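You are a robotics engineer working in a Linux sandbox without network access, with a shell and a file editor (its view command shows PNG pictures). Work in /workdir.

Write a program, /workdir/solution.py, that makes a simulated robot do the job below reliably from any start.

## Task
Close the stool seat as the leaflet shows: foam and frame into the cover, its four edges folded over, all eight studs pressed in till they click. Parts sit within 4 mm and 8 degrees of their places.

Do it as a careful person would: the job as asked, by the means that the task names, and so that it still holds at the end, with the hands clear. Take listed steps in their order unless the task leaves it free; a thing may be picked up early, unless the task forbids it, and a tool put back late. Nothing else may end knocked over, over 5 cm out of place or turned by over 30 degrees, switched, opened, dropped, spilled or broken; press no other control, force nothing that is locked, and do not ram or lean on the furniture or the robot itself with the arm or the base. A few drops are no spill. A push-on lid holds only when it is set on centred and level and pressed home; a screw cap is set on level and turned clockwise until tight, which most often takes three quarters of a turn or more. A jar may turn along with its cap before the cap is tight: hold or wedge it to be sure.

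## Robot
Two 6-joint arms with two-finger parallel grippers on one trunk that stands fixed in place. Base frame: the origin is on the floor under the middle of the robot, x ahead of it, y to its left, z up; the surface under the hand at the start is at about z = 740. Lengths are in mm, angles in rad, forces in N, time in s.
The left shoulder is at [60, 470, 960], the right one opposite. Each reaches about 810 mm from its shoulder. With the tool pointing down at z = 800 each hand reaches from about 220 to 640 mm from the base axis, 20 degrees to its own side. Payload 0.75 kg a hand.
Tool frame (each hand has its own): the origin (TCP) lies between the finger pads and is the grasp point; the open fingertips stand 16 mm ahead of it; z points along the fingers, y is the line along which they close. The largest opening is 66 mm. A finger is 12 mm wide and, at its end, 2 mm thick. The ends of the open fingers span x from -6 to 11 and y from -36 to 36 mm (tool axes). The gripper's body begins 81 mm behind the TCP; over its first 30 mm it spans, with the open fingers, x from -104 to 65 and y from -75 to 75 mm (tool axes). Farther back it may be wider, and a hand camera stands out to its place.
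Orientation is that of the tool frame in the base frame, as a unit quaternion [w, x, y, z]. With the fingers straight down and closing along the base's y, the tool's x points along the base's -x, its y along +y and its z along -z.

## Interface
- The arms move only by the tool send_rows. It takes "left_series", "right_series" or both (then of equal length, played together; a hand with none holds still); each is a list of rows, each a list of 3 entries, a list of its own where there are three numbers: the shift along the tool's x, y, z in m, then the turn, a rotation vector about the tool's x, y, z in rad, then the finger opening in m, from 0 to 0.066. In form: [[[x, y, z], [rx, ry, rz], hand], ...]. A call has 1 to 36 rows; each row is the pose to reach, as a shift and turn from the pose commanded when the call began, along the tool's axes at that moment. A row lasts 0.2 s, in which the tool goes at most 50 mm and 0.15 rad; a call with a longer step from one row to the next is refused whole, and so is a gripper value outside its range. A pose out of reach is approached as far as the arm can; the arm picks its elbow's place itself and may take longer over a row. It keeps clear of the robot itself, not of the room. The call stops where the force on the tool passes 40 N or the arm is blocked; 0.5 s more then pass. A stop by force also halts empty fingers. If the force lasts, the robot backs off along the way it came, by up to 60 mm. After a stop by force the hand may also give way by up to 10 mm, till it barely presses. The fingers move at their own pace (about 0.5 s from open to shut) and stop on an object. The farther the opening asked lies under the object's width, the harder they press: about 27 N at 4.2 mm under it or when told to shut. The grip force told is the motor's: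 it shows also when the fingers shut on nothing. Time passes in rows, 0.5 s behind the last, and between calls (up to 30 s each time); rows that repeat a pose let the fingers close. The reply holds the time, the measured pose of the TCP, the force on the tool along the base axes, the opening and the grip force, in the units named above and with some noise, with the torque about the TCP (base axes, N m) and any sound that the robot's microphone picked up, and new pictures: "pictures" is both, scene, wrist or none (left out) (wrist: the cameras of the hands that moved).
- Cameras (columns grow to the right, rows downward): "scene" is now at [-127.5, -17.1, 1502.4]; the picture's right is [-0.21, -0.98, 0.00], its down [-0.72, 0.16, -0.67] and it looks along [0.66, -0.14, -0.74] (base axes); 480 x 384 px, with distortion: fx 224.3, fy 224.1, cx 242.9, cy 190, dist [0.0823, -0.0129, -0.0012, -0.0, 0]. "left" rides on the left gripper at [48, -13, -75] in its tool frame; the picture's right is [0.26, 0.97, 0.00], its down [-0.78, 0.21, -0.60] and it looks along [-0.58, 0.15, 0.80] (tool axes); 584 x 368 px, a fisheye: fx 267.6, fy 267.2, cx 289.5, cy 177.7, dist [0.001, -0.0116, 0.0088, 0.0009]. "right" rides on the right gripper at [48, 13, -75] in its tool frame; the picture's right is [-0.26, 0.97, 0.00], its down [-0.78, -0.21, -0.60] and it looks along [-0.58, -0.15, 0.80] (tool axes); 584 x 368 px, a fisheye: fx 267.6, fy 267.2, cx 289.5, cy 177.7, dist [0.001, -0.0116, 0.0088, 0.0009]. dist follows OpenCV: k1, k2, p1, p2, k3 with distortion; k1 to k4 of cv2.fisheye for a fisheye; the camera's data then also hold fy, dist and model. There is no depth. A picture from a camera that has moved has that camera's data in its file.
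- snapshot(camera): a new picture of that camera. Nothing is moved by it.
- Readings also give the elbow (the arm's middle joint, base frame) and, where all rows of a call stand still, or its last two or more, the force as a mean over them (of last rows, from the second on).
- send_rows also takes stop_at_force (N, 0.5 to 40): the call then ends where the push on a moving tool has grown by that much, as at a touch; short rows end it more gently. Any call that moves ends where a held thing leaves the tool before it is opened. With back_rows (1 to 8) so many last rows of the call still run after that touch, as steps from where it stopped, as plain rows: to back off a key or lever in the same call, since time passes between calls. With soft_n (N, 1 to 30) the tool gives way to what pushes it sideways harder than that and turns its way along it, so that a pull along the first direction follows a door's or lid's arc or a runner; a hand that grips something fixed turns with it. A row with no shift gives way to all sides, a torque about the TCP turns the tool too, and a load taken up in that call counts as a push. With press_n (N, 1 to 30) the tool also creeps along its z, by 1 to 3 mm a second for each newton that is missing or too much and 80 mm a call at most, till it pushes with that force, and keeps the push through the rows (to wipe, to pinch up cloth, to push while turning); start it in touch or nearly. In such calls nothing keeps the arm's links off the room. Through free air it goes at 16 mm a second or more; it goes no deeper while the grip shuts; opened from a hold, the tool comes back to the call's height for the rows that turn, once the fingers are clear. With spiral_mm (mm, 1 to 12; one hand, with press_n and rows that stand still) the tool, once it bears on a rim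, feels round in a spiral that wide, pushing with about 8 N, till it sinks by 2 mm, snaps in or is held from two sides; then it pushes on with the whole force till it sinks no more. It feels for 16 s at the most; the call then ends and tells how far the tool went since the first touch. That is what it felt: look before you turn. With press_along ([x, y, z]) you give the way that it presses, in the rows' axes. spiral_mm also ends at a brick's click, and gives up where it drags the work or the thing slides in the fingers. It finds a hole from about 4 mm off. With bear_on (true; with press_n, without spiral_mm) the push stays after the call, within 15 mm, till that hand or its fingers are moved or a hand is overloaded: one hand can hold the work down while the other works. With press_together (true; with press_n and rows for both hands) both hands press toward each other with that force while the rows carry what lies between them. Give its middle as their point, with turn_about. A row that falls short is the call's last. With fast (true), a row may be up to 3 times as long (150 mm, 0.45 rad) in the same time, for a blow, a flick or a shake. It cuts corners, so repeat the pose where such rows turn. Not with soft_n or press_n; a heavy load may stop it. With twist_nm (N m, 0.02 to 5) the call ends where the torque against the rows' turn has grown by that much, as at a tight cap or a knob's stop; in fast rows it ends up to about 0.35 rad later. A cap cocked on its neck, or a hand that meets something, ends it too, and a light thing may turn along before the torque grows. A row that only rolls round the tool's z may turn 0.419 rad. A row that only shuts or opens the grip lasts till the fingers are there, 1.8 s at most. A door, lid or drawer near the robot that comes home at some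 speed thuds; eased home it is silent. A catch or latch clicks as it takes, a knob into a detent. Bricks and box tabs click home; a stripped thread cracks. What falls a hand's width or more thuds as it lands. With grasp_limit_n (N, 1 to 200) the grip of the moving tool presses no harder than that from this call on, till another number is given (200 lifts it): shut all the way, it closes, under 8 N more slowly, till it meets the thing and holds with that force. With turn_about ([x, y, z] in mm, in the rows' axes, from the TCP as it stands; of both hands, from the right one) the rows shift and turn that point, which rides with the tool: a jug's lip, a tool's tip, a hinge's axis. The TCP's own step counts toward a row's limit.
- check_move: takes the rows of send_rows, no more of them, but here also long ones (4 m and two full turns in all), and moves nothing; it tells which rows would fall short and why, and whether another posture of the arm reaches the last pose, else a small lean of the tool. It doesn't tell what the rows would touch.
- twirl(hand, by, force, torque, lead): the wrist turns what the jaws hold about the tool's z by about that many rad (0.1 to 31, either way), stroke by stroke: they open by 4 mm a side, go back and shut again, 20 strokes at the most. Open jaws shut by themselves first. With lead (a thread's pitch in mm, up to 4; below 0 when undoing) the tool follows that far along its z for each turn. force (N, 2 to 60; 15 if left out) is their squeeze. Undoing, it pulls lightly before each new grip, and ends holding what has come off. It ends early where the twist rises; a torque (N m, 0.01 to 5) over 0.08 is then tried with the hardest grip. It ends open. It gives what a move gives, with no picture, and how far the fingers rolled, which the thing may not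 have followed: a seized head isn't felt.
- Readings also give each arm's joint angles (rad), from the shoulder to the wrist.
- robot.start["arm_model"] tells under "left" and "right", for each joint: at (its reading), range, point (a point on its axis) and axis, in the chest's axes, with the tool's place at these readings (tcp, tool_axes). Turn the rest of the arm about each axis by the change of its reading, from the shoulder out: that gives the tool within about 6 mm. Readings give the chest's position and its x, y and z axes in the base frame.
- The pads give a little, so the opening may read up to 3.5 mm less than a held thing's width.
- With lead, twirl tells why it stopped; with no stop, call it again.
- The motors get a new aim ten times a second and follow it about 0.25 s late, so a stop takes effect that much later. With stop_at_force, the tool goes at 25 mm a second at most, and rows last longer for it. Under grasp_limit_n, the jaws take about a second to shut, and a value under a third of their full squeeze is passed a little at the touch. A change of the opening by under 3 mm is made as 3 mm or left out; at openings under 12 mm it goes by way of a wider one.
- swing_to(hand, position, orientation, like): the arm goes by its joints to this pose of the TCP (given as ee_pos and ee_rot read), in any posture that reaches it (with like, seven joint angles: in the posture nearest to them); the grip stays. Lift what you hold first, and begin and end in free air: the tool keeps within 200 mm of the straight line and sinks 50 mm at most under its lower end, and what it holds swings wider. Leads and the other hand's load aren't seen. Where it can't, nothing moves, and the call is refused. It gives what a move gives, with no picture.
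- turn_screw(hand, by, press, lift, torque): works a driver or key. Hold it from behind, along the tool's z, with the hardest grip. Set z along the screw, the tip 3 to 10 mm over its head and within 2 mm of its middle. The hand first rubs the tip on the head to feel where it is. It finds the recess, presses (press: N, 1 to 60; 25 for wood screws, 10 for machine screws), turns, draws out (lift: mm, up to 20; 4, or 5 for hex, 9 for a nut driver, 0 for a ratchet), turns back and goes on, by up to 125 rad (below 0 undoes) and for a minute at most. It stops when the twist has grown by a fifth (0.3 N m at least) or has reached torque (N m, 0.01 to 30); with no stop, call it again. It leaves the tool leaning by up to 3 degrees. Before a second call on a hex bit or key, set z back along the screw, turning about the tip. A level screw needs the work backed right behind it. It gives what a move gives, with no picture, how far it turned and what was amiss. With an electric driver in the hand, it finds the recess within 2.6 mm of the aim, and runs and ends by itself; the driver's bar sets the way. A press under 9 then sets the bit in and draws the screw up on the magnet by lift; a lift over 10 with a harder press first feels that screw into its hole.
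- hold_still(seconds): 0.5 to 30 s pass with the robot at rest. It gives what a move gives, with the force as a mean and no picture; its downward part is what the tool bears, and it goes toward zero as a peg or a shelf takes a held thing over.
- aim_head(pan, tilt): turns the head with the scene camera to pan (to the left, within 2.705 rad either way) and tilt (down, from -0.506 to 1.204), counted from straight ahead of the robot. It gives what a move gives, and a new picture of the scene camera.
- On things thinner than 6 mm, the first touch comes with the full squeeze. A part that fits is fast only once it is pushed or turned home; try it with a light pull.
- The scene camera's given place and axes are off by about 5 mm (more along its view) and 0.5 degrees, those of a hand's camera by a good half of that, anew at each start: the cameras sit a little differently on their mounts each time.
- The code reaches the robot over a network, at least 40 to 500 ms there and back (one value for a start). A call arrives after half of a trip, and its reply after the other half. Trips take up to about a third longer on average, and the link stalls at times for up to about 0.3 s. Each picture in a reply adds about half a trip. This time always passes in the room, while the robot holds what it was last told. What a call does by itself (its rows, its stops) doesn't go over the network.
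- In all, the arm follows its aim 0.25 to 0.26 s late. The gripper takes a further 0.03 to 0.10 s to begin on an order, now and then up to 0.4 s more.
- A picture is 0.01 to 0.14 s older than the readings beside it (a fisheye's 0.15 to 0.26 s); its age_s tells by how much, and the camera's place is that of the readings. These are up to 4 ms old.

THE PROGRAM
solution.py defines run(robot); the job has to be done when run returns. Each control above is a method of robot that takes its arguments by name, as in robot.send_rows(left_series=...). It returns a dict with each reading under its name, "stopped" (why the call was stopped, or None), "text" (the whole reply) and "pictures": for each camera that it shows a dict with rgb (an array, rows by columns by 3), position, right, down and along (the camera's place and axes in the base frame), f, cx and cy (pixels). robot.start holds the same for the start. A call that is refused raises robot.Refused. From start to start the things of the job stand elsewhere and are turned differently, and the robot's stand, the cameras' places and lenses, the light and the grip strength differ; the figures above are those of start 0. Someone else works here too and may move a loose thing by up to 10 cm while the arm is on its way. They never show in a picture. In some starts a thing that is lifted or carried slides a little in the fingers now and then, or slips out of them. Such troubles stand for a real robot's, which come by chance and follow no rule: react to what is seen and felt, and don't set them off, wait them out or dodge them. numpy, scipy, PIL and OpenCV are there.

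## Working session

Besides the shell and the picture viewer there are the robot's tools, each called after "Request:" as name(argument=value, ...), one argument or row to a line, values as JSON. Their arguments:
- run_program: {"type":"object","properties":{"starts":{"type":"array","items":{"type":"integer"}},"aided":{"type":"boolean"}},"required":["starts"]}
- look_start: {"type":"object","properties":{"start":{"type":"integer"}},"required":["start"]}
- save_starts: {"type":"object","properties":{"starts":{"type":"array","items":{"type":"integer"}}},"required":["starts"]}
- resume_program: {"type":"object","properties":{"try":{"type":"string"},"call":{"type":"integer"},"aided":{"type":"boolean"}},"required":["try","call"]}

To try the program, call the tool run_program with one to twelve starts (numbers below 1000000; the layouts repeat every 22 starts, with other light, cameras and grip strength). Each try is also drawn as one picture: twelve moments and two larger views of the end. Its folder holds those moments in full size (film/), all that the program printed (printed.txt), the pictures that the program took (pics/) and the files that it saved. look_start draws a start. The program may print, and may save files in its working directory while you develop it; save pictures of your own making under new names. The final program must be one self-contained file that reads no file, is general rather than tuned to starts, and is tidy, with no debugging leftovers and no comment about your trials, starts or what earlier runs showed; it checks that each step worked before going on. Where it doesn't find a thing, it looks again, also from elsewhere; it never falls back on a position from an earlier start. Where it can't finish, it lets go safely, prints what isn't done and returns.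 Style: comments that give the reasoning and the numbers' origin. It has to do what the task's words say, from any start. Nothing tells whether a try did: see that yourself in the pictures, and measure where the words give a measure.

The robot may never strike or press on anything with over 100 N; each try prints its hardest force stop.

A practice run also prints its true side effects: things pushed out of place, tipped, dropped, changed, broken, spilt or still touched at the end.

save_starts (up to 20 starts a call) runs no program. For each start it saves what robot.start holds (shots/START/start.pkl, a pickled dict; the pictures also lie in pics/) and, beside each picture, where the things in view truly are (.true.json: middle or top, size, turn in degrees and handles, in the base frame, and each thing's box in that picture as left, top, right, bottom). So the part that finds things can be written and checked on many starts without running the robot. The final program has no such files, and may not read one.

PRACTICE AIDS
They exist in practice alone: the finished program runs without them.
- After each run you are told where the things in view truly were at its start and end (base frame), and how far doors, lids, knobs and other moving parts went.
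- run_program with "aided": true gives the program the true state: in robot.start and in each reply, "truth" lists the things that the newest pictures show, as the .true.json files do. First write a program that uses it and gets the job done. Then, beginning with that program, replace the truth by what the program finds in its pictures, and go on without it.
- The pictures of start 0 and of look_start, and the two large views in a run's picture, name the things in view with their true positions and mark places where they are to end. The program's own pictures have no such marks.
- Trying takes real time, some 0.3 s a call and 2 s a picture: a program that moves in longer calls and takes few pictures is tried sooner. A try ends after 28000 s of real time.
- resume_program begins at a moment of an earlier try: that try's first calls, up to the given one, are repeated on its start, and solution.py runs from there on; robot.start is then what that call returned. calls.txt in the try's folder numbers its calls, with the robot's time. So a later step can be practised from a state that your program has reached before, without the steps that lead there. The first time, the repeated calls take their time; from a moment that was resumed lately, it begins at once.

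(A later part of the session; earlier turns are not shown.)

```bash
cd /workdir && ls src dev && wc -l src/*.py && cat src/70_parts.py
```

```text
dev:
__pycache__
build.py
e.py
ed.py
ev.py
ev2.py
exp.py
exp_drop.py
exp_full.py
held.pkl
lay.py
lib.py
mk.py
mk2.py
mk3.py
ms.py
pl.py
runner.py
sheet.py
solution_062.py
solution_069.py
solution_074.py
stub.py
studs.pkl
studs2.pkl
t1.py
t10.py
t11.py
t12.py
t13.py
t14.py
t15.py
t2.py
t3.py
t4.py
t5.py
t6.py
t7.py
t8.py
t9.py
t_blk.py
t_far.py
t_far2.py
t_fetch.py
t_low.py
t_sw.py
t_sw2.py
tr.sh
var.py

src:
10_geometry.py
20_edges.py
25_shapes.py
27_studs.py
30_map.py
40_room.py
50_arm.py
60_cell.py
70_parts.py
80_setting.py
90_job.py
   244 src/10_geometry.py
   152 src/20_edges.py
    85 src/25_shapes.py
    99 src/27_studs.py
   120 src/30_map.py
    99 src/40_room.py
   211 src/50_arm.py
   539 src/60_cell.py
   389 src/70_parts.py
   493 src/80_setting.py
   105 src/90_job.py
  2536 total
# ---------------------------------------------------------------- foam, frame and edges

# The cover's working places, midway between the arms. At the far one a finger has room
# between its front edge and the base plate; at the near one each arm reaches all of it.
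FAR, NEAR = np.array([406.0, 0, TABLE]), np.array([367.0, 0, TABLE])
# What the cover is drawn by as it fills: its wall, the foam's holes, the frame's window.
# Each has the height of the fingertips, then the reach from the middle and the
# fingers' gap towards a short side and towards a long one.
HANDLES = [(34, (138, 66), (123, 66)), (26, (57, 20), (22, 66)), (52, (81, 66), (71, 66))]
GRIP_GAPS = {"foam": 48, "frame": 66, "block": 66}
HELD_GAPS = {"foam": (10, 32), "frame": (45, 58), "block": (35, 43)}    # the foam's bridge gives, wood does not
# The fingertips' way round a hinge (outward, up): in under the edge, over the top, down onto it.
FOLD = [(47, 1), (41, 9), (33, 20), (24, 28), (13, 32), (-3, 32), (-15, 27), (-22, 20), (-25, 15)]


def best(options, lack):
    """The rest of the option whose first entry, its cost, is lowest."""
    option = min(options, key=lambda option: option[0], default=[np.inf])
    if option[0] == np.inf:
        raise Trouble(lack)
    return option[1:]


def part_grips(name):
    """Costs and tool poses, in the part's axes, for taking it."""
    if name == "foam":      # by the bridge between its two holes, half way down
        for k, lean in itertools.product((1, 3), range(10, 41, 6)):
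            R = tool_axes(0, lean * DEG)
            yield ((lean - 22) / 25) ** 2, quarter(k) * pinned(R, TIP, [0.3 * lean, 0, 21])
    else:                   # by the middle of a rail, with the tips above the cover's wall
        for k, way, lean in itertools.product(range(4), (1, -1), (0, 15, -15)):
            middle = (SIZES["frame"][k % 2] + WINDOW[k % 2]) / 2
            R = tool_axes(way * 90 * DEG, lean * DEG)
            yield abs(lean) / 20 + (k % 2 == 0), quarter(k) * pinned(R, TIP, [middle, 0, 8])


def seat(cover, name, half_turns):
    return cover * Pose(p=SEATS[name] * UP) * quarter(2 * half_turns)


class Upholsterer(Cell):
    """Puts foam and frame into the cover and folds its edges."""

    # ------------------------------------------------------------ moving the cover

    def room_toward(self, goal):
        """The shift (cover's axes) that slides the cover nearest to a place without its meeting a thing.

        Falling short in x counts threefold, since that decides what the arms can reach.
        A stud is pushed along only where the cover would else stay far off."""
        cover, wall = self.resting("cover"), rectangle(HINGE, 15, 1, 0).points
        margins = np.where(np.abs(wall[:, 1]) < 45, 45, 8)      # room for the fingers at the short edges
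        wall = cover(wall)
        aboard = [stud for stud in self.studs if stud.aboard]
        skipped = ("cover", "table", "trunk", *aboard, *self.arms.values(), *(a.holds for a in self.arms.values()))
        firm, loose = (self.obstacles(without=skipped + more) for more in (("studs",), ()))

        def meets(obstacles, shift):
            corner = shift * ([1, 0, 0] if shift[0] < -20 else [0, 1, 0])       # as draw_cover goes
            spare = [obstacles.gaps(np.c_[wall + s, margins]).min()
                     for s in (0, corner / 2, corner, (corner + shift) / 2, shift)]
            return min(spare) < min(0, spare[0] - 2)

        way, options = (goal - cover.p) * [1, 1, 0], []
        way[0] = max(way[0], PLATE + 15 - wall[:, 0].min())
        aside = np.r_[way[1] + np.arange(-40, 41, 10), np.linspace(0, way[1], 6)]
        for x, y in grid(np.linspace(1, 0, 7) * way[0], aside):
            shift = np.array([x, y, 0])
            if not meets(firm, shift):
                options.append((np.abs(way - shift) @ [3, 1, 0] + 60 * meets(loose, shift), shift))
        return best(options, "the cover is hemmed in")[0] @ cover.R

    def plan_draw(self, k, way):
        """The arm, its pose against the cover's side k, and how far along the way it can lead that."""
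        height, *sides = HANDLES[len(self.inside)]
        (inner, gap), side, options = sides[k % 2], self.things["cover"] * quarter(k), []
        for arm in (a for a in self.arms.values() if not a.holds):
            obstacles, balls = self.obstacles(arm, (self.other(arm),)), hand_balls(arm.hand, gap)[20:]
            for lean, roll, part in itertools.product(range(-10, 36, 5), (0, np.pi), np.arange(way, 8, -15)):
                # A finger reaches 5 beyond its tip's middle, and widens at 20 degrees.
                out = inner - 5 - 13 * np.tan(max(20 - lean, 0) * DEG)
                hook = pinned(tool_axes(0, lean * DEG) @ rot_z(roll), TIP, [out, 0, height])
                tools = [side * (hook + shift) for shift in ([-12, 0, 60], [-12, 0, 0], [part, 0, 0])]
                options.append((self.cost(arm, tools, balls, obstacles) + abs(lean - 20) / 30 + (way - part) / 5,
                                arm, hook, gap, part))
        return best(options, "no arm can slide the cover")

    def draw_cover(self, goal):
        """Slides the cover towards a place, by two fingertips against one of its inner sides after another."""
        for _ in range(5):
            x, y, _ = self.room_toward(goal)
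            if abs(x) < 15 and abs(y) < 9:
                return
            k = 1 + 2 * (y < 0) if abs(x) < 15 or y * self.things["cover"].R[0, 1] < -20 else 2 * (x < 0)
            try:
                arm, hook, gap, way = self.plan_draw(k, abs((x, y)[k % 2]))
            except Trouble:
                return      # the next step will tell whether it is near enough
            self.park(self.other(arm))
            arm.grip(gap)
            self.travel(arm, self.things["cover"] * quarter(k) * (hook + [-12, 0, 60]))
            self.confirm(arm, "cover")
            side = self.things["cover"] * quarter(k)
            arm.reach(side * (hook + [-12, 0, 25]), 8)
            arm.go(side * (hook + [-12, 0, 0]), pace=5)
            # Fingertips 66 mm apart can also turn it square, by some 0.15 degrees a millimetre.
            turn = np.clip(90 * DEG - self.things["cover"].yaw, -way * gap / 26000, way * gap / 26000)
            side *= level(way, 0, turn, 0)
            arm.drive(side * hook, 5)
            self.things["cover"] = side * quarter(-k)
            arm.go(side * (hook + [-10, 0, 2]), side * (hook + [-10, 0, 60]), pace=8, free=False)
            self.park(arm)
            self.locate("cover")

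    # ------------------------------------------------------------ foam and frame

    def seat_cost(self, arm, name, grip, cover):
        """The cost of laying a part into a cover with this grip, and the half turn that goes with it."""
        obstacles = self.obstacles(arm, ("cover", name, self.other(arm)))
        balls = hand_balls(arm.hand, GRIP_GAPS[name])
        return min((self.cost(arm, [seat(cover, name, k) * grip + z * UP for z in (0, 100)], balls, obstacles), k)
                   for k in (0, 1))

    def plan_part(self, name, cover):
        part, options = self.things[name], []
        for arm in self.arms.values():
            obstacles, balls = self.obstacles(arm, (name, self.other(arm))), hand_balls(arm.hand, GRIP_GAPS[name])
            for cost, grip in part_grips(name):
                tools = [part * grip, (part * grip).back(70), part * grip + 100 * UP]
                cost += min(self.cost(arm, tools, balls, obstacles, 10, 3),
                            self.cost(arm, tools, balls, obstacles, 5, -4) + 10)    # the open edges give way
                if cost < np.inf:
                    options.append((cost + self.seat_cost(arm, name, grip, cover)[0], arm, grip))
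        return best(options, "no grip takes the %s into the cover" % name)

    def pick(self, arm, name, grip):
        """Grips a thing after two looks from ever nearer, and checks the gap. Gives the tool's pose."""
        self.park(self.other(arm))
        arm.grip(GRIP_GAPS[kind(name)])
        self.travel(arm, (self.things[name] * grip).back(70))
        self.confirm(arm, name)
        arm.reach((self.things[name] * grip).back(32))
        self.confirm(arm, name, 6)
        tool = self.things[name] * grip
        arm.reach(tool.back(22), 6)
        arm.go(tool, pace=6)
        low, high = HELD_GAPS[kind(name)]
        if not low < arm.grip(0) < high:
            raise Trouble("the fingers missed the %s" % kind(name))
        arm.carry(name, self.things[name])
        return tool

    def take_part(self, name):
        """Takes a part and lifts it over the open edges."""
        try:
            arm, grip = self.plan_part(name, self.things["cover"])
        except Trouble:
            arm, grip = self.plan_part(name, Pose(self.things["cover"].R, FAR))
        tool = self.pick(arm, name, grip)
        self.handled.add(name)
        arm.go(tool + 3 * UP, tool + (self.way_out(name) + 3 * UP), pace=5, free=False)
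        arm.go(arm.pose + 105 * UP, pace=12)
        return arm

    def set_aside(self, arm):
        """Sets a block back in its place, or a part on free table near its own but out of the cover's way."""
        name, obstacles, options = arm.holds, self.obstacles(arm, ("table",)), []
        old = self.resting(name)
        if name in BLOCKS:
            places = [(0, old + shift) for shift in grid(*[range(-24, 25, 12)] * 2, [0])]
        else:
            places = [(max(360 - abs(y), 0) / 10, level(x, y, old.yaw + k * 90 * DEG))
                      for x, y, k in grid(range(340, 501, 40), range(-480, 481, 40), range(4))]
        for cost, place in places:
            tool = place * ~arm.held
            options.append((cost + place.apart(old, 100) / 20
                            + self.cost(arm, [tool, tool + 100 * UP], arm.balls(), obstacles), tool))
        tool, = best(options, "no place to put the %s down" % kind(name))
        self.travel(arm, tool + 100 * UP)
        arm.go(tool + 15 * UP)
        arm.go(tool, pace=4, free=False)
        self.things[name] = self.pose(name)
        arm.grip(GRIP_GAPS[kind(name)])
        arm.go(tool.back(60), pace=8, free=False)

    def way_out(self, name):
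        """The shift that frees a part from under the cover's edges and the base plate, which would catch it."""
        if self.aloft(name):
            return np.zeros(3)
        part, cover = self.things[name], self.things["cover"]
        apart = (~cover)(part.p)[:2] / HINGE
        away = cover.R[:, np.abs(apart).argmax()] * np.sign(apart[np.abs(apart).argmax()]) * [1, 1, 0]
        rim = part(rectangle(SIZES[name], 0, 1, 0).points)
        for distance in range(0, 80, 5):        # the open edges stand out by 40 mm
            shift = distance * away
            shift[0] = max(shift[0], PLATE + 18 - rim[:, 0].min())
            if (np.abs((~cover)(rim + shift)[:, :2]) - HINGE).max(1).min() > 48:
                break
        return shift

    def watch(self, watcher, name):
        """Brings the free hand to where it sees most of the cover and of the part over it, steeply."""
        middle, eye = self.things["cover"](60 * UP), self.map.seat(watcher.hand).p
        points = [self.pose(n)(self.outline(n).points[::3] + UP) for n in ("cover", name)]
        hiding = self.obstacles(watcher, ("cover", name))
        options = [(-np.prod([self.in_view(watcher, tool, p, hiding).mean() for p in points])
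                    * unit(tool(eye) - middle)[2] ** 2, tool)
                   for tool in self.views(watcher, middle, (280, 420), 900, (-10, 30), 50)]
        watcher.grip(66)
        self.travel(watcher, *best(options, "no place to watch from"))

    def see_load(self, arm, watcher, span):
        """Sees the cover and the held part in one picture, so that the arms' errors drop out."""
        pic = watcher.look()
        if not self.sight(pic, "cover", span):
            raise Trouble("the cover is not where it was")
        if arm.holds == "frame":
            fit = self.fit(pic, "frame", self.pose("frame"), (span, span), range(-6, 7, 3), 1.5)
            if not fit:
                raise Trouble("the frame does not show in the hand")
        else:
            # White on white, only the foam's holes and its near side show. That will
            # do, since it can slide and tip between the fingers but not move across them.
            foam, outline = arm.pose * arm.gripped, self.outline("foam")
            near = (((~foam)(pic.camera.p) - outline.points) * outline.darker).sum(1) > 0
            shown = ~self.obstacles(watcher, ("foam",)).hide(pic.camera.p, foam(outline.points + UP))
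            fit = Fit(pic, grey_for(pic, "foam"), outline.only(shown & (near | (outline.part == INSIDE))), foam,
                      (10, 6, 4, 2, 2), [1.5, 3, 3], [3, 0.4, 0.4], warp=squashed, play=[0.03])
        arm.held = ~arm.pose * fit.pose
        return fit

    def put_in(self, name):
        """One hand lays a part into the cover, steered by the other hand's camera.

        The walls leave it a few millimetres a side, less than the two arms' errors."""
        if name not in self.handled:
            self.locate(name, "cover")
        elif not self.holder(name):
            self.sight(self.seek(name), "cover", 30)
            if self.seated(name):       # it has fallen right into its place
                return self.leave_in(name)
        if not (self.holder(name) or self.aloft(name) or self.inside):
            self.draw_cover(FAR)
        arm = self.holder(name) or self.take_part(name)
        watcher = self.other(arm)
        if self.seat_cost(arm, name, ~arm.held, self.things["cover"])[0] == np.inf:
            self.draw_cover(FAR)
        cost, half_turns = self.seat_cost(arm, name, ~arm.held, self.things["cover"])
        if cost == np.inf:      # with both hands free, it can be slid from anywhere
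            self.set_aside(arm)
            self.draw_cover(FAR)
            raise Trouble("the cover is out of the %s arm's reach" % arm.hand)

        def over(height):
            """The tool's pose with the part's underside that high in the cover's axes."""
            return seat(self.things["cover"], name, half_turns) * ~arm.held + (height - SEATS[name]) * UP

        self.park(watcher)
        self.travel(arm, over(104))
        self.watch(watcher, name)
        self.see_load(arm, watcher, 30)
        for height in (78, RIM + 8, RIM + 8, RIM + 8):      # over the open edges, then just over the wall
            arm.reach(over(height), 6, point=arm.held.p, within=1, degrees=0.6)
            self.see_load(arm, watcher, 8)
            if height == RIM + 8 and (over(height) * arm.held).apart(self.pose(name), 120) < 2:
                break
        arm.go(over(SEATS[name] - 2), pace=4, free=False)
        self.see_load(arm, watcher, 8)
        if not self.seated(name):
            raise Trouble("the %s has not gone right into the cover" % name)
        self.park(watcher)
        arm.grip(48 if name == "foam" else 60)
        self.leave_in(name)
        arm.go(arm.pose.back(60), pace=8, free=False)
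        self.park(arm)

    def seated(self, name):
        """A frame that rests on the wall is 5 mm too high; the foam would be 45."""
        pose = ~self.things["cover"] * self.pose(name)
        return (np.abs(pose.p[:2]).max() < 5 and pose.tilt < 3 * DEG and abs(wrap(pose.yaw, np.pi)) < 4 * DEG
                and pose.p[2] < SEATS[name] + (4 if name == "frame" else 8))

    def leave_in(self, name):
        del self.things[name]
        self.inside.append(name)

    # ------------------------------------------------------------ the edges

    def eyelet(self, k):
        return self.things["cover"] * Pose(p=HOLES[k] + (SEAT_TOP + 0.2) * UP)

    def fit_eyelet(self, pic, k):
        """The fit of the brass ring round hole k, which shows only where the edge is down.

        In the shade its outer rim is the clear one, in the glare its inner one."""
        ring, blue = self.eyelet(k), grey_for(pic, "eyelet")
        # Levelled off, so that the black hole within a shining ring makes no edge.
        blue = np.maximum(blue, 0.45 * np.percentile(sample(blue, pic.project(ring(1.5 * EYELET.points))), 70))
        reaches = np.maximum(np.array([4, 2.5, 0, 0]) * pic.scale(ring.p), 2)
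        for grey, rim in (blue, EYELET), (pic.rgb[..., 0], EYELET_HOLE):
            for x, y in np.vstack([[0, 0], 6 * RING[::2]]):
                fit = Fit(pic, grey, rim, ring + [x, y, 0], reaches, [3, 3, 0.7], 0.01)
                # The frame's own hole, 1.3 mm smaller, would pass for a ring with much glare.
                if fit.count >= 16 and fit.share > 0.75 and fit.x[6] < 0.8 * pic.scale(ring.p):
                    return fit

    def inspect(self, arm, k):
        """Looks at the cover from above, and tells whether edge k is down."""
        points = self.things["cover"](self.outline("cover").points[::3] + UP)
        rings = np.vstack([self.eyelet(j)(2 * EYELET.points[::10] + UP) for j in EDGE_HOLES[k]])
        hiding = self.obstacles(arm, ("cover", "studs"))
        options = [(awkward(arm.joints(tool)) / 20
                    - sum(self.in_view(arm, tool, p, hiding).mean() for p in (points, rings)), tool)
                   for tool in self.views(arm, self.things["cover"](60 * UP), (250, 320), 400, (-20, 10))]
        arm.grip(66)
        self.travel(arm, *best(options, "no place to look at the cover from"))
        pic = arm.look()
        for _ in range(2):      # as the edge is thought to lie, else the other way
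            fit = self.sight(pic, "cover", 30)
            if fit:
                break
            self.folded ^= {k}
        else:
            raise Trouble("the cover is not where it was")
        down = (k in self.folded and fit.good[fit.part == k].sum() > max(20, 0.5 * fit.seen[fit.part == k].sum())
                or any(self.fit_eyelet(pic, j) for j in EDGE_HOLES[k]))
        self.folded = self.folded - {k} | ({k} if down else set())
        fit = Fit(pic, grey_for(pic, "cover"), self.outline("cover", Pose(p=SEATS["frame"] * UP)), self.things["cover"],
                  (4, 3, 2, 2), 4, 0.7, warp=frame_shifted, play=[2, 2, DEG])
        self.frame_seat = level(*fit.x[7:], SEATS["frame"])
        return down

    def plan_fold(self, k):
        """The arm that folds edge k, and its tool's poses in the hinge's axes."""
        hinge = self.things["cover"] * quarter(k) * Pose(p=(HINGE[k % 2], 0, RIM))
        options = []
        for arm in (a for a in self.arms.values() if not a.holds):
            around = [self.obstacles(arm, (self.other(arm), *skip)) for skip in ((), ("cover",))]
            balls = hand_balls(arm.hand, 0)
            # The leans keep the finger's tapering side about upright against the edge.
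            # They come down 18 mm outside it, or 11 where there is no more room.
            for (lean, roll), aside, along, wide in itertools.product(
                    ((20, 0), (12, 180), (5, 180), (0, 180)), range(-40, 41, 10), (0, 40, -40, 70, -70), (57, 50)):
                R = rot(aside * DEG * OUT) @ tool_axes(np.pi, lean * DEG) @ rot_z(roll * DEG)
                hooks = [pinned(R, TIP, [out, along, up]) for out, up in [(wide, 55), (wide, 35), (wide, 0)] + FOLD]
                tools = [hinge * hooks[i] for i in (0, 2, -1)]
                cost = self.cost(arm, tools, balls, around[1], 6, 3)
                if cost < np.inf and self.cost(arm, tools, balls[20:], around[0], 5) < np.inf:
                    cost += abs(aside) / 30 + abs(along) / 100 + (20 - lean) / 50 + (57 - wide) / 4
                    options.append((cost, arm, hooks))
        return best(options, "an edge is out of reach")

    def fold(self, k):
        """Lifts edge k over with the shut fingers and lays it onto the frame."""
        self.draw_cover(FAR if k == 1 else NEAR)
        arm, hooks = self.plan_fold(k)
        self.park(self.other(arm))
        if self.inspect(arm, k):
            return
        hinge = self.things["cover"] * quarter(k) * Pose(p=(HINGE[k % 2], 0, RIM))
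        # Where an edge has not stayed down, the fingers follow it farther in and down.
        tools = [hinge * hook for hook in hooks[:-1] + [hooks[-1] + self.foldings[k] * np.array([-3, 0, -2])]]
        self.foldings[k] += 1
        arm.grip(0)
        self.travel(arm, tools[0])
        arm.reach(tools[1], 8)
        arm.go(tools[2], pace=6)
        arm.go(*tools[3:-2], pace=5, free=False)
        arm.go(*tools[-2:], pace=2, free=False)
        self.folded.add(k)
        arm.go(tools[-1] + 45 * UP, pace=10, free=False)
        if not self.inspect(arm, k):
            raise Trouble("the edge has not stayed down")

    def smooth(self, arm, k):
        """Presses edge k down again in its middle: a pin that is drawn back can take it along."""
        spot = self.things["cover"](HOLES[list(EDGE_HOLES[k])].mean(0) + SEAT_TOP * UP)
        obstacles, balls = self.obstacles(arm), hand_balls(arm.hand, 0)
        azimuth = bearing(spot - shoulder(arm.hand))
        tools = [pinned(tool_axes(azimuth, lean * DEG), TIP, spot) for lean in range(0, 41, 10)]
        tool, = best([(self.cost(arm, [tool + 5 * UP, tool + 50 * UP], balls, obstacles, 5, 0), tool)
                      for tool in tools], "an edge is out of reach")
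        arm.grip(0)
        self.travel(arm, tool + 50 * UP)
        arm.go(tool + 12 * UP, pace=6)
        arm.go(tool + -3 * UP, pace=3, free=False)
        arm.go(tool + 50 * UP, pace=10, free=False)
        if not self.inspect(arm, k):
            self.fold(k)
```

```bash
cd /workdir && cat src/80_setting.py
```

```text
# ---------------------------------------------------------------- the studs

STUD_GAP = 36                   # 8 mm to spare on either side of a head
LEANS = range(-35, 56, 5)       # beyond these, the gripper's body or its camera meets the table
# Held at these leans a stud goes in with the camera seeing both its pin and the eyelet.
SETTING_LEANS = 15 * DEG, 58 * DEG
RAISED = 5.0                    # how much higher a stud stands while the frame is held up beside it
# Where the pin is tried (along the view, aside): its cone finds the hole from 1.8 mm off, and
# the picture tells distance worst. Glare makes the dark stud look smaller, so 1 mm too far off.
MISSES = ((1, 0), (-0.8, 0), (2.8, 0), (-2.6, 0), (1, 1.8), (1, -1.8))


def setting_lean(held):
    """The lean at which the tool has the stud it holds upright."""
    return np.arctan2(-held.R[0, 2], -held.R[2, 2])


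def settable(held):
    return abs(held.R[1, 2]) < 0.2 and SETTING_LEANS[0] - 0.01 < setting_lean(held) < SETTING_LEANS[1]


def stand_off(tool):
    """From where a hand looks at a stud before it goes for it."""
    return tool.back(40) + 25 * UP


def far_off(stud):
    """Beyond 725 mm an arm has but a few degrees' choice of how to hold its hand."""
    return min(np.linalg.norm(stud.p - shoulder(hand)) for hand in SIDE) > 725


def stud_grips(stud):
    """Costs and tool poses for taking a stud, cheapest first.

    It is taken by the sides of its head. One that lies awkwardly can also be taken
    askew, or end to end (28 mm), but only to be laid down again. For a far one the
    choice is finer, and the fingers may stop 4 mm short, or 13 mm short on its pin."""
    axis, grips = stud.R[:, 2], []
    lying = abs(axis[2]) < 0.9
    skews = [0, 15, -15, 30, -30] + [90, 78, -78] * bool(abs(axis[2]) < 0.2) if lying else range(0, 180, 10)
    choices = skews, (0, np.pi), LEANS, (1.2, 3.5), (0,)
    if far_off(stud):
        choices = range(-90, 90, 6), (0, np.pi), range(30, 58, 2), (1.2, 3.5), (0, 4, 13)
    for skew, way, lean, up, short in itertools.product(*choices):
        azimuth = bearing(axis) * lying + way + skew * DEG
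        if short < 13:
            middle = stud.p - 7 * axis * (lying and abs(skew) > 45) - short * heading(azimuth)
        elif axis @ heading(azimuth) > 0.75:
            middle = stud.p - short * axis
        else:
            continue
        tool = pinned(tool_axes(azimuth, lean * DEG), PINCH, middle + up * UP)
        held = ~tool * stud
        if settable(held):
            cost = ((setting_lean(held) / DEG - 30) / 20) ** 2
        elif lying:     # half askew it turns in the closing fingers
            cost = 8 + abs(lean - 25) / 60 + min(abs(skew), 35) / 5 + 3 * (35 < abs(skew) < 75)
        else:           # it has to be laid down and taken anew, so its head should come off the table
            cost = 8 + abs(lean - 25) / 60 + max(abs(setting_lean(held)) / DEG - 130, 0) / 4
        grips.append((cost + up / 4 + min(short, 5), tool))
    return sorted(grips, key=lambda grip: grip[0])


class Studder(Upholsterer):
    """Sets the studs into their holes and presses them home."""

    # ------------------------------------------------------------ taking a stud

    def view_cost(self, arm, tool, stud, obstacles):
        """How badly the hand's camera would show a stud: partly hidden, or merging with another."""
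        eye = tool(self.map.seat(arm.hand).p)
        points = stud.pose.p + 12 * np.c_[RING, np.zeros(12)]
        merging = any(off_ray(other.pose.p, eye, stud.pose.p) < 21 for other in self.studs if other is not stud)
        return 8 * obstacles.hide(eye, points).mean() + 3 * merging

    def plan_stud(self, stud):
        """The best cost, arm and tool pose for taking a stud. Grips that have failed count as worse."""
        choice = np.inf, None, None
        for arm in self.arms.values():
            if np.linalg.norm(stud.pose.p - shoulder(arm.hand)) > 830:
                continue
            around, balls = self.obstacles(arm, (stud, self.other(arm))), hand_balls(arm.hand, STUD_GAP)
            for cost, tool in stud_grips(stud.pose):
                if cost >= choice[0]:
                    break
                cost += self.cost(arm, [tool, tool.back(25), stand_off(tool)], balls, around, 8, 0)
                if cost < choice[0]:
                    cost += self.view_cost(arm, stand_off(tool), stud, around)
                    cost += 2 * sum(max(1 - tool.apart(old, 40) / 45, 0) for old in self.tried)
                if cost < choice[0]:
                    choice = cost, arm, tool
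        return choice

    def make_room(self, stud):
        """Draws the seat off a stud that lies too close to it for any grip."""
        cover = self.things["cover"]
        for y in (0, 60, -60, 130, -130, 200, -200):
            self.things["cover"] = goal = level(PLATE + HINGE[1] + 30, y, 90 * DEG)
            arm = self.plan_stud(stud)[1]
            self.things["cover"] = cover
            if arm and np.linalg.norm(self.room_toward(goal.p)) > 15:
                return self.draw_cover(goal.p)

    def rake(self, stud):
        """Pushes a stud out of a tight place. The shut fingers wedge in behind it, 6 mm over the floor."""
        arm, spot = self.nearest(stud), np.r_[stud.pose.p[:2], self.floor(stud.pose.p[None])[0] + 6]
        around, balls = self.obstacles(arm, (stud, self.other(arm))), hand_balls(arm.hand, 0)
        ring = np.vstack([np.c_[radius * RING, np.zeros((12, 2))] for radius in (15, 25, 35)])
        taken = ring[around.gaps(ring + np.r_[spot, 0]) < 0, :3]
        away, options = bearing(unit(shoulder(arm.hand) - spot) - unit(taken).sum(0)), []
        for turn, azimuth, lean, tip, behind in self.random.uniform([-1, -np.pi, -0.5, -0.5, 4],
                                                                    [1, np.pi, 0.7, 0.5, 16], (3000, 5)):
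            way = heading(away + turn)
            tool = pinned(tool_axes(azimuth, lean) @ rot(tip * OUT), TIP, spot - behind * way)
            tools = [tool + 50 * UP, tool, tool + (behind + 20) * way]
            options.append((self.cost(arm, tools, balls, around, 6, 0) + 2 * turn**2 - behind / 2, tools))
        (above, behind, ahead), = best(options, "a stud is cornered")
        self.make_way(arm, above)
        arm.grip(0)
        self.travel(arm, above)
        arm.reach(above.toward(behind, 0.55), 6)
        arm.go(behind, ahead, pace=3, free=False)
        arm.go(ahead + 50 * UP, pace=8, free=False)
        stud.pose += ahead.p - behind.p
        stud.sure, stud.pin = False, 0

    def plan_fetch(self, arm, stud):
        """A block, a grip near its end, and the tool's poses as the other end comes down on a stud and drags it."""
        spot, options = np.r_[stud.pose.p[:2], TABLE + 3], []
        outward, length = (spot - shoulder(arm.hand))[:2], SIZES["block"][0]
        drag = np.linalg.norm(outward) - 650        # from there it can be taken in any pose
        for name, k, lean, end in itertools.product(self.things.keys() & BLOCKS, (0, 2), range(30, 56, 5), (45, 65)):
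            grip = pinned(tool_axes(0, lean * DEG), TIP, [-end, 0, 7])
            tool, around = self.things[name] * quarter(k) * grip, self.obstacles(arm, (name, self.other(arm)))
            cost = self.cost(arm, [tool, tool.back(70), tool + 100 * UP], hand_balls(arm.hand, 66), around, 8, 2)
            if cost == np.inf:
                continue
            around = self.obstacles(arm, (name, stud, "table", self.other(arm)))
            balls = np.vstack([hand_balls(arm.hand, 40), moved_balls(slab_balls(SIZES["block"]), ~grip)])
            for turn, tilt, beyond in itertools.product(range(-30, 31, 10), (10, 15, 20), (45, 35, 25, 15)):
                way = heading(bearing(outward) + turn * DEG)
                down = pinned(rot_z(bearing(way)) @ rot_y(tilt * DEG), length * OUT, spot + beyond * way) * grip
                tools = [down + 45 * UP, down, down + -drag * way]
                options.append((cost + self.cost(arm, tools, balls, around, 4) + abs(turn) / 15 + end / 20
                                - tilt / 5 - beyond / 8, name, quarter(k) * grip, tools))
        return best(options, "a stud is out of reach")

    def fetch(self, stud):
        """Draws a far stud nearer with one of the blocks, which adds 130 mm to the arm's reach."""
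        arm = self.nearest(stud)
        name, grip, (above, down, drawn) = self.plan_fetch(arm, stud)
        arm.go(self.pick(arm, name, grip) + 100 * UP, pace=10, free=False)
        self.travel(arm, above)
        arm.settle(above, 2)
        arm.go(down, drawn, pace=3, free=False)
        stud.pose += drawn.p - down.p
        stud.sure, stud.pin = False, 0
        arm.go(drawn + 60 * UP, pace=8, free=False)
        self.set_aside(arm)

    def nearest(self, stud):
        return self.arms["left" if stud.pose.p[1] > 0 else "right"]

    def choose_stud(self):
        """The plain ones come first, which clears the way to the others; those that have failed last."""
        self.studs = [stud for stud in self.studs if stud.sure or self.failures(stud) < 2]
        if not self.studs:
            self.sweep(1, 14)
        if not self.studs:
            raise Trouble("no loose stud is to be seen")
        return min(self.studs, key=lambda stud: (self.failures(stud), not stud.sure,
                                                 np.floor(self.plan_stud(stud)[0] / 3), stud.pose.p[0]))

    def see_stud(self, arm, stud, within):
        """Takes a stud's pose from a new picture. It may have been moved, or have been a shadow."""
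        pic = arm.look()
        if stud.aboard:
            self.sight(pic, "cover")
        seen = [s for s in self.note_studs(pic, 240) if s.sure]
        again = min(seen, key=lambda s: np.linalg.norm(s.pose.p - stud.pose.p), default=None)
        if again is None or np.linalg.norm(again.pose.p - stud.pose.p) > within:
            self.studs = [s for s in self.studs if s is not stud]
            raise Trouble("a stud is not where it was")
        return again

    def study(self, stud):
        """Looks at a stud from near, from one side after another, until its pin has shown."""
        arm, sides = self.nearest(stud), []
        for _ in range(3):
            hiding, seat, options = self.obstacles(arm, (stud,)), self.map.seat(arm.hand), []
            for tool in self.views(arm, stud.pose.p, (150, 200), 500, (10, 50), 20):
                side = unit(tool(seat.p) - stud.pose.p)
                options.append((abs(side[2] - 0.7) + max([side @ s for s in sides], default=0)
                                + self.view_cost(arm, tool, stud, hiding) / 2, tool, side))
            tool, side = best(options, "no place to look at a stud from")
            sides.append(side)
            arm.grip(66)
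            self.travel(arm, tool)
            stud = self.see_stud(arm, stud, 20)
            if stud.pin >= 8 or stud.pose.tilt > 170 * DEG and len(sides) > 1:
                break
        return stud

    def take_stud(self):
        """Takes a stud by its head, which is 20 mm across, seeing it anew at each stage of the approach."""
        stud = self.choose_stud()
        self.sought.append(stud.pose.p)
        known = stud.pin >= 8 or stud.sure and stud.pose.tilt < 30 * DEG
        if not known or self.failures(stud) > 1 or self.plan_stud(stud)[0] == np.inf:
            stud = self.study(stud)
        for _ in range(2):
            if self.plan_stud(stud)[0] == np.inf and not stud.aboard:
                self.make_room(stud)
            cost, arm, tool = self.plan_stud(stud)
            if cost == np.inf or self.failures(stud) > 5:
                (self.fetch if far_off(stud.pose) else self.rake)(stud)
                raise Trouble("no grip took a stud where it lay")
            self.tried.append(tool)
            self.make_way(arm, tool)
            arm.grip(STUD_GAP)
            self.travel(arm, stand_off(tool))
            before, stud = stud.pose, self.see_stud(arm, stud, 20)
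            if stud.pose.R[:, 2] @ before.R[:, 2] > np.cos(12 * DEG):
                break
        # Seen from the hand that is to take it, its neighbours are known to a millimetre too.
        shift = stud.pose.p - before.p
        balls, around = hand_balls(arm.hand, STUD_GAP), self.obstacles(arm, (stud,))
        if self.cost(arm, [tool + shift], balls, around, 5, -1.5) == np.inf:
            raise Trouble("a stud is harder to get at than it seemed")
        arm.reach((tool + shift).back(25), 8, within=3)
        stud = self.see_stud(arm, stud, 6)
        tool += stud.pose.p - before.p
        arm.go(tool.back(8), pace=4)
        arm.settle(tool, 1, PINCH)
        least, most = (16, 21.5) if settable(~tool * stud.pose) else (3 if far_off(stud.pose) else 16, 30)
        if not least < arm.grip(0) < most:
            raise Trouble("the fingers missed a stud's head")
        self.studs.remove(stud)
        self.tried.pop()
        self.sought.pop()
        arm.carry("stud", stud.pose)
        arm.go(tool + 25 * UP, tool.back(30) + 60 * UP, pace=10)
        return arm

    def see_held(self, arm):
        """Finds the stud in the fingers, which let it turn and slide but not move across them.

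        Against the dark base plate it hardly shows; then what was seen before holds.
        Gives the picture, with the stud masked, and whether it showed."""
        pic = arm.look(2)
        tool, lean, fits = arm.pose, setting_lean(arm.held), []
        for turn in 0, 15, -15, 30, -30:
            # The stud's own axes are laid so that its y is the line along which the fingers close.
            guess = Pose(rot_y(np.pi + lean + turn * DEG), arm.held.p * [1, 0, 1])
            fits.append(fit_stud(pic, tool * guess, [2, 1.5, 2], [2, 8, 0.01], 3))
            if fits[-1].share > 0.9 and fits[-1].count > 20:
                break
        fit = max(fits, key=lambda fit: fit.score)
        if fit.share > 0.78 and fit.score > 14:
            # Its distance scatters by 1 mm, so that is averaged unless it has slid.
            before = tool(arm.held.p)
            share = 0.5 * (off_ray(before, pic.camera.p, fit.pose.p) < 0.8)
            arm.held = ~tool * (fit.pose + share * (before - fit.pose.p))
        arm.mask(pic, 4)
        for shape in STUD_HEAD, STUD_PIN:
            uv = np.round(pic.project((tool * arm.held)(shape))).astype(np.int32)
            cv2.fillConvexPoly(pic.free, cv2.convexHull(uv), 0)
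            cv2.polylines(pic.free, [cv2.convexHull(uv)], True, 0, 5)
        return pic, fit.score > 10

    def lay_down(self, arm):
        """Lays a stud on free table, with its head towards the arm, from where it can be taken well."""
        options = []
        around = [self.obstacles(arm, (self.other(arm), *skip)) for skip in ((), ("table",))]
        balls, lean_held = hand_balls(arm.hand, STUD_GAP), setting_lean(arm.held) / DEG
        # The lean that leaves it most nearly on its side.
        lean = min(LEANS, key=lambda lean: abs(abs(wrap(lean_held - lean, 360)) - 85) + abs(lean) / 10)
        for place in grid(range(320, 521, 40), -SIDE[arm.hand] * np.arange(220, 390, 40), [TABLE + 12.5]):
            room = around[1].gaps(np.r_[place, 0][None])[0]
            for azimuth in np.arange(12) * 30 * DEG if room > 40 else ():
                tool = pinned(tool_axes(azimuth, lean * DEG), arm.held.p, place)
                axis = (tool * arm.held).R[:, 2]
                again = pinned(tool_axes(bearing(axis), LEANS[0] * DEG), PINCH, place - UP)
                options.append((self.cost(arm, [tool, tool + 70 * UP, again, stand_off(again)], balls, around[0], 8, 0)
                                + 40 / room, tool))
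        tool, = best(options, "no place to lay a stud down")
        self.travel(arm, tool + 50 * UP)
        arm.reach(tool + 12 * UP, 8)
        arm.go(tool, pace=3, free=False)
        stud = Stud(arm.pose * arm.held, False)
        self.studs.append(stud)
        arm.grip(STUD_GAP)
        arm.go(tool.back(25) + 10 * UP, tool.back(50) + 40 * UP, pace=8)
        return stud

    # ------------------------------------------------------------ setting it

    def plan_setting(self, arm):
        """A free hole, and the tool's azimuth there.

        First come those on the arm's own side, and of them those by the base plate, which leaves
        least choice. A hole that has given trouble is left for later, and then tried from another side."""
        obstacles, balls, options = self.obstacles(arm, (self.other(arm),)), hand_balls(arm.hand, STUD_GAP), []
        for k, turn in itertools.product(set(range(8)) - self.filled, range(-90, 91, 10)):
            place = self.eyelet(k).p - self.depth(arm) * UP
            azimuth = bearing(place - shoulder(arm.hand)) + turn * DEG
            tool = pinned(self.upright(arm, azimuth), arm.held(PIN_TIP), place)
            options.append((self.cost(arm, [tool, tool + 60 * UP], balls, obstacles, 8, -1)
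                            + abs(turn) / 100 + place[1] * SIDE[arm.hand] / 30 + place[0] / 60
                            + self.settings[k] * self.random.uniform(2, 4), k, azimuth))
        return best(options, "no free hole is within the %s arm's reach" % arm.hand)

    def depth(self, arm):
        """How far the pin can go in before the fingertips or the head come down on the cover."""
        fingers = moved_balls(hand_balls(arm.hand, STUD_GAP)[:20], ~arm.held)
        return min((fingers[:, 2] - fingers[:, 3]).min() - PIN_TIP[2] - 0.5, 13.5)

    def upright(self, arm, azimuth):
        """The tool's axes with which the stud it holds is upright."""
        R = tool_axes(azimuth, setting_lean(arm.held))
        return rot(np.cross(R @ arm.held.R[:, 2], UP)) @ R

    def see_eyelet(self, arm, k):
        """Where the pin has to go: the frame's hole, as far as the eyelet over it allows."""
        pic, _ = self.see_held(arm)
        fit = self.fit_eyelet(pic, k)
        if not fit:
            self.note_studs(pic, 200)       # one may be in it, or lie on it
            if self.settings[k] > 1:
                self.park(arm)
                self.smooth(self.other(arm), next(j for j in range(4) if k in EDGE_HOLES[j]))
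            raise Trouble("an eyelet does not show")
        offset = self.things["cover"].R @ ((self.frame_seat(HOLES[k]) - HOLES[k]) * [1, 1, 0])
        return fit.pose.p + offset * min(1, 2 / (np.linalg.norm(offset) + 1e-9))

    def lower(self, arm, hole):
        """Creeps the pin's tip down a line through a hole. Tells whether it went in.

        A pin that meets the frame, 4 mm under the eyelet, pushes that into the foam, at about
        1.2 N a millimetre. That shows by steps that come out short, and by the force's rise;
        friction alone accounts for up to 4 mm and 3 N."""
        tip, short, forces = arm.held(PIN_TIP), 0.0, []
        self.dbg = []
        for height in np.r_[6, 4, 2.5, 1, -0.5, -2, np.linspace(-3.5, -self.depth(arm), 6)]:
            now = arm.pose(tip)
            place = np.r_[now[:2] + 0.8 * (hole - now)[:2], np.clip(hole[2] + height, now[2] - 3, now[2] - 0.5)]
            arm.creep(tip, place)
            short += (arm.pose(tip) - place)[2] * (height < -4)
            forces.append(arm.force[2])
            self.dbg.append(np.r_[arm.pose(tip) - hole, short, arm.force[2]])
            if short + 0.7 * (forces[-1] - np.median(forces[:7])) > 7:
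                return False
        return np.linalg.norm((arm.pose(tip) - hole)[:2]) < 3

    def set_stud(self):
        """Brings a stud to a free hole and lets it go in there, or lays it down for a better grip."""
        if len(self.filled) == len(HOLES):      # the one that was missed has shown up in its hole
            return
        for arm in filter(None, map(self.holder, BLOCKS)):
            self.set_aside(arm)
        arm = self.holder("stud") or self.take_stud()
        arm.attempts += 1
        if abs(arm.held.R[1, 2]) < 0.2 and not self.see_held(arm)[1] and settable(arm.held) and arm.attempts < 4:
            raise Trouble("the stud does not show in the fingers")
        if not settable(arm.held) or arm.attempts > 3:
            return self.study(self.lay_down(arm))
        try:
            k, azimuth = self.plan_setting(arm)
        except Trouble:
            self.draw_cover(NEAR)
            k, azimuth = self.plan_setting(arm)
        self.settings[k] += 1

        def over(height):
            """The tool's pose with the pin's tip that high over the eyelet."""
            return pinned(self.upright(arm, azimuth), arm.held(PIN_TIP), eyelet + height * UP)

        eyelet = self.eyelet(k).p
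        self.make_way(arm, over(35))
        # From no flatter than this, the bright seat is behind the stud.
        steep = pinned(tool_axes(azimuth, min(setting_lean(arm.held), 32 * DEG)), arm.held(PIN_TIP), eyelet + 35 * UP)
        self.travel(arm, steep if within_range(inverse(arm.hand, steep)) else over(35))
        eyelet = self.see_eyelet(arm, k)
        arm.go(over(30))
        for miss in MISSES:
            arm.go(over(14), pace=6)
            arm.reach(over(8), 4, within=2.5, point=arm.held(PIN_TIP))
            eyelet = self.see_eyelet(arm, k)
            if self.lower(arm, eyelet + rot_z(azimuth) @ [*miss, 0]):
                break
            arm.go(arm.pose + 18 * UP, pace=4, free=False)
        else:
            raise Trouble("a stud does not go into its hole")
        arm.grip(STUD_GAP)
        self.filled.add(k)
        arm.go(arm.pose.back(12) + 4 * UP, arm.pose.back(25) + 20 * UP, pace=6, free=False)
        self.see_seated(arm, k)

    def see_seated(self, arm, k, raised=0.0):
        """Checks that hole k has its stud, and gives that one's pose. If not, it is to be looked for there."""
        pic = arm.look()
        fit = self.fit_seated(pic, k, raised, 11)       # a press can have shifted the seat
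        if not fit:
            self.filled.discard(k)
            self.note_studs(pic)
            missing = Stud(self.socket(k), False)
            if k not in self.filled and not missing.among(self.studs):
                self.studs.append(missing)
            raise Trouble("a stud is not in its hole")
        return fit.pose

    # ------------------------------------------------------------ pressing

    def plan_press(self, k):
        """The arm that presses stud k with its axes, and how the other one holds the frame meanwhile.

        The foam gives under a press before the stud does. Held beside the stud, the
        frame stays up; once the long rails are fast, the cover holds it."""
        cover, top = self.things["cover"], self.socket(k)(7 * UP)
        presser = self.arms["left" if top[1] > cover.p[1] else "right"]
        holder, sx, sy = self.other(presser), *np.sign(HOLES[k][:2])
        obstacles, balls = self.obstacles(presser, ("studs", holder)), hand_balls(presser.hand, 0)
        if k < 4:
            ways = [tool_axes(cover.yaw + (sx > 0) * np.pi + turn * DEG, lean * DEG)
                    for lean in (35, 42, 49) for turn in (0, 15, -15, 30, -30)]
        else:
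            ways = [tool_axes(bearing(top - shoulder(presser.hand)), lean * DEG) for lean in range(0, 41, 10)]
        R, = best([(self.cost(presser, [pinned(R, TIP, top + z * UP) for z in (-3, 35)], balls, obstacles, 5, 0)
                    + 0.2 * i, R) for i, R in enumerate(ways)], "a stud is out of reach")
        if k >= 4:
            return presser, R, None
        obstacles, balls = self.obstacles(holder, ("cover", "studs", presser)), hand_balls(holder.hand, 66)
        hooks = [pinned(tool_axes((sx < 0) * np.pi, lean * DEG) @ rot_z(np.pi), TIP, [55 * sx, 99 * sy, 55])
                 for lean in (30, 36, 42)]
        hook, = best([(self.cost(holder, [cover * hook + z * UP for z in (-5, 45)], balls, obstacles, 5)
                       + 0.5 * i, hook) for i, hook in enumerate(hooks)], "the frame's rail is out of reach")
        return presser, R, hook

    def clamp(self, arm, hook, k):
        """Shuts the fingers on the frame's rail beside stud k, from the window and from outside.

        The edge cannot bend below level, so the frame is raised a little against it."""
        arm.grip(66)
        self.travel(arm, self.things["cover"] * hook + 45 * UP)
        self.things["cover"] += (self.see_seated(arm, k).p - self.socket(k).p) * [1, 1, 0]
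        tool = self.things["cover"] * hook
        arm.reach(tool + 22 * UP, 6, within=2)
        arm.go(tool, pace=4)
        if not 46 < arm.grip(0) < 58:
            raise Trouble("the fingers missed the frame's rail")
        arm.heave(2.5)

    def snaps(self):
        return sum(arm.snaps for arm in self.arms.values())

    def fastened(self):
        return self.snaps() - sum(arm.pops for arm in self.arms.values())

    def press_stud(self, k):
        """Presses stud k until it is heard to snap, or harder than that takes."""
        presser, R, hook = self.plan_press(k)
        holder = self.other(presser)
        if hook:
            self.park(presser)
            self.clamp(holder, hook, k)
        else:
            self.make_way(presser, self.socket(k))
        presser.grip(0)
        self.travel(presser, pinned(R, TIP, self.socket(k)(42 * UP)))
        stud = self.see_seated(presser, k, RAISED if hook else 0)
        if hook and stud.p[2] < self.socket(k).p[2] + RAISED:       # the frame has only tipped in the fingers
            holder.heave(2)
            stud = self.see_seated(presser, k, RAISED + 2)
        self.things["cover"] += (stud.p - self.socket(k).p) * [1, 1, 0]
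        tool, before = pinned(R, TIP, stud(7 * UP)), self.snaps()
        presser.go(tool + 20 * UP, tool + 9 * UP, pace=6)
        presser.settle(tool + 5 * UP)
        presser.go(tool + -3 * UP, pace=4, free=False)
        for _ in range(8):      # they snap at 14 to 19 N
            if self.snaps() > before or presser.force[2] > 24:
                break
            presser.push(-4 * UP)
        if hook and self.snaps() == before:     # with the head down on the level edge, the frame has to come up
            holder.heave(2)
        if self.snaps() > before:
            self.clicked.add(k)
        presser.go(tool + 22 * UP, tool.back(30) + 40 * UP, pace=8, free=False)
        if hook:
            self.park(presser)
            holder.grip(66)
            holder.go(holder.pose + 45 * UP, pace=8, free=False)
```

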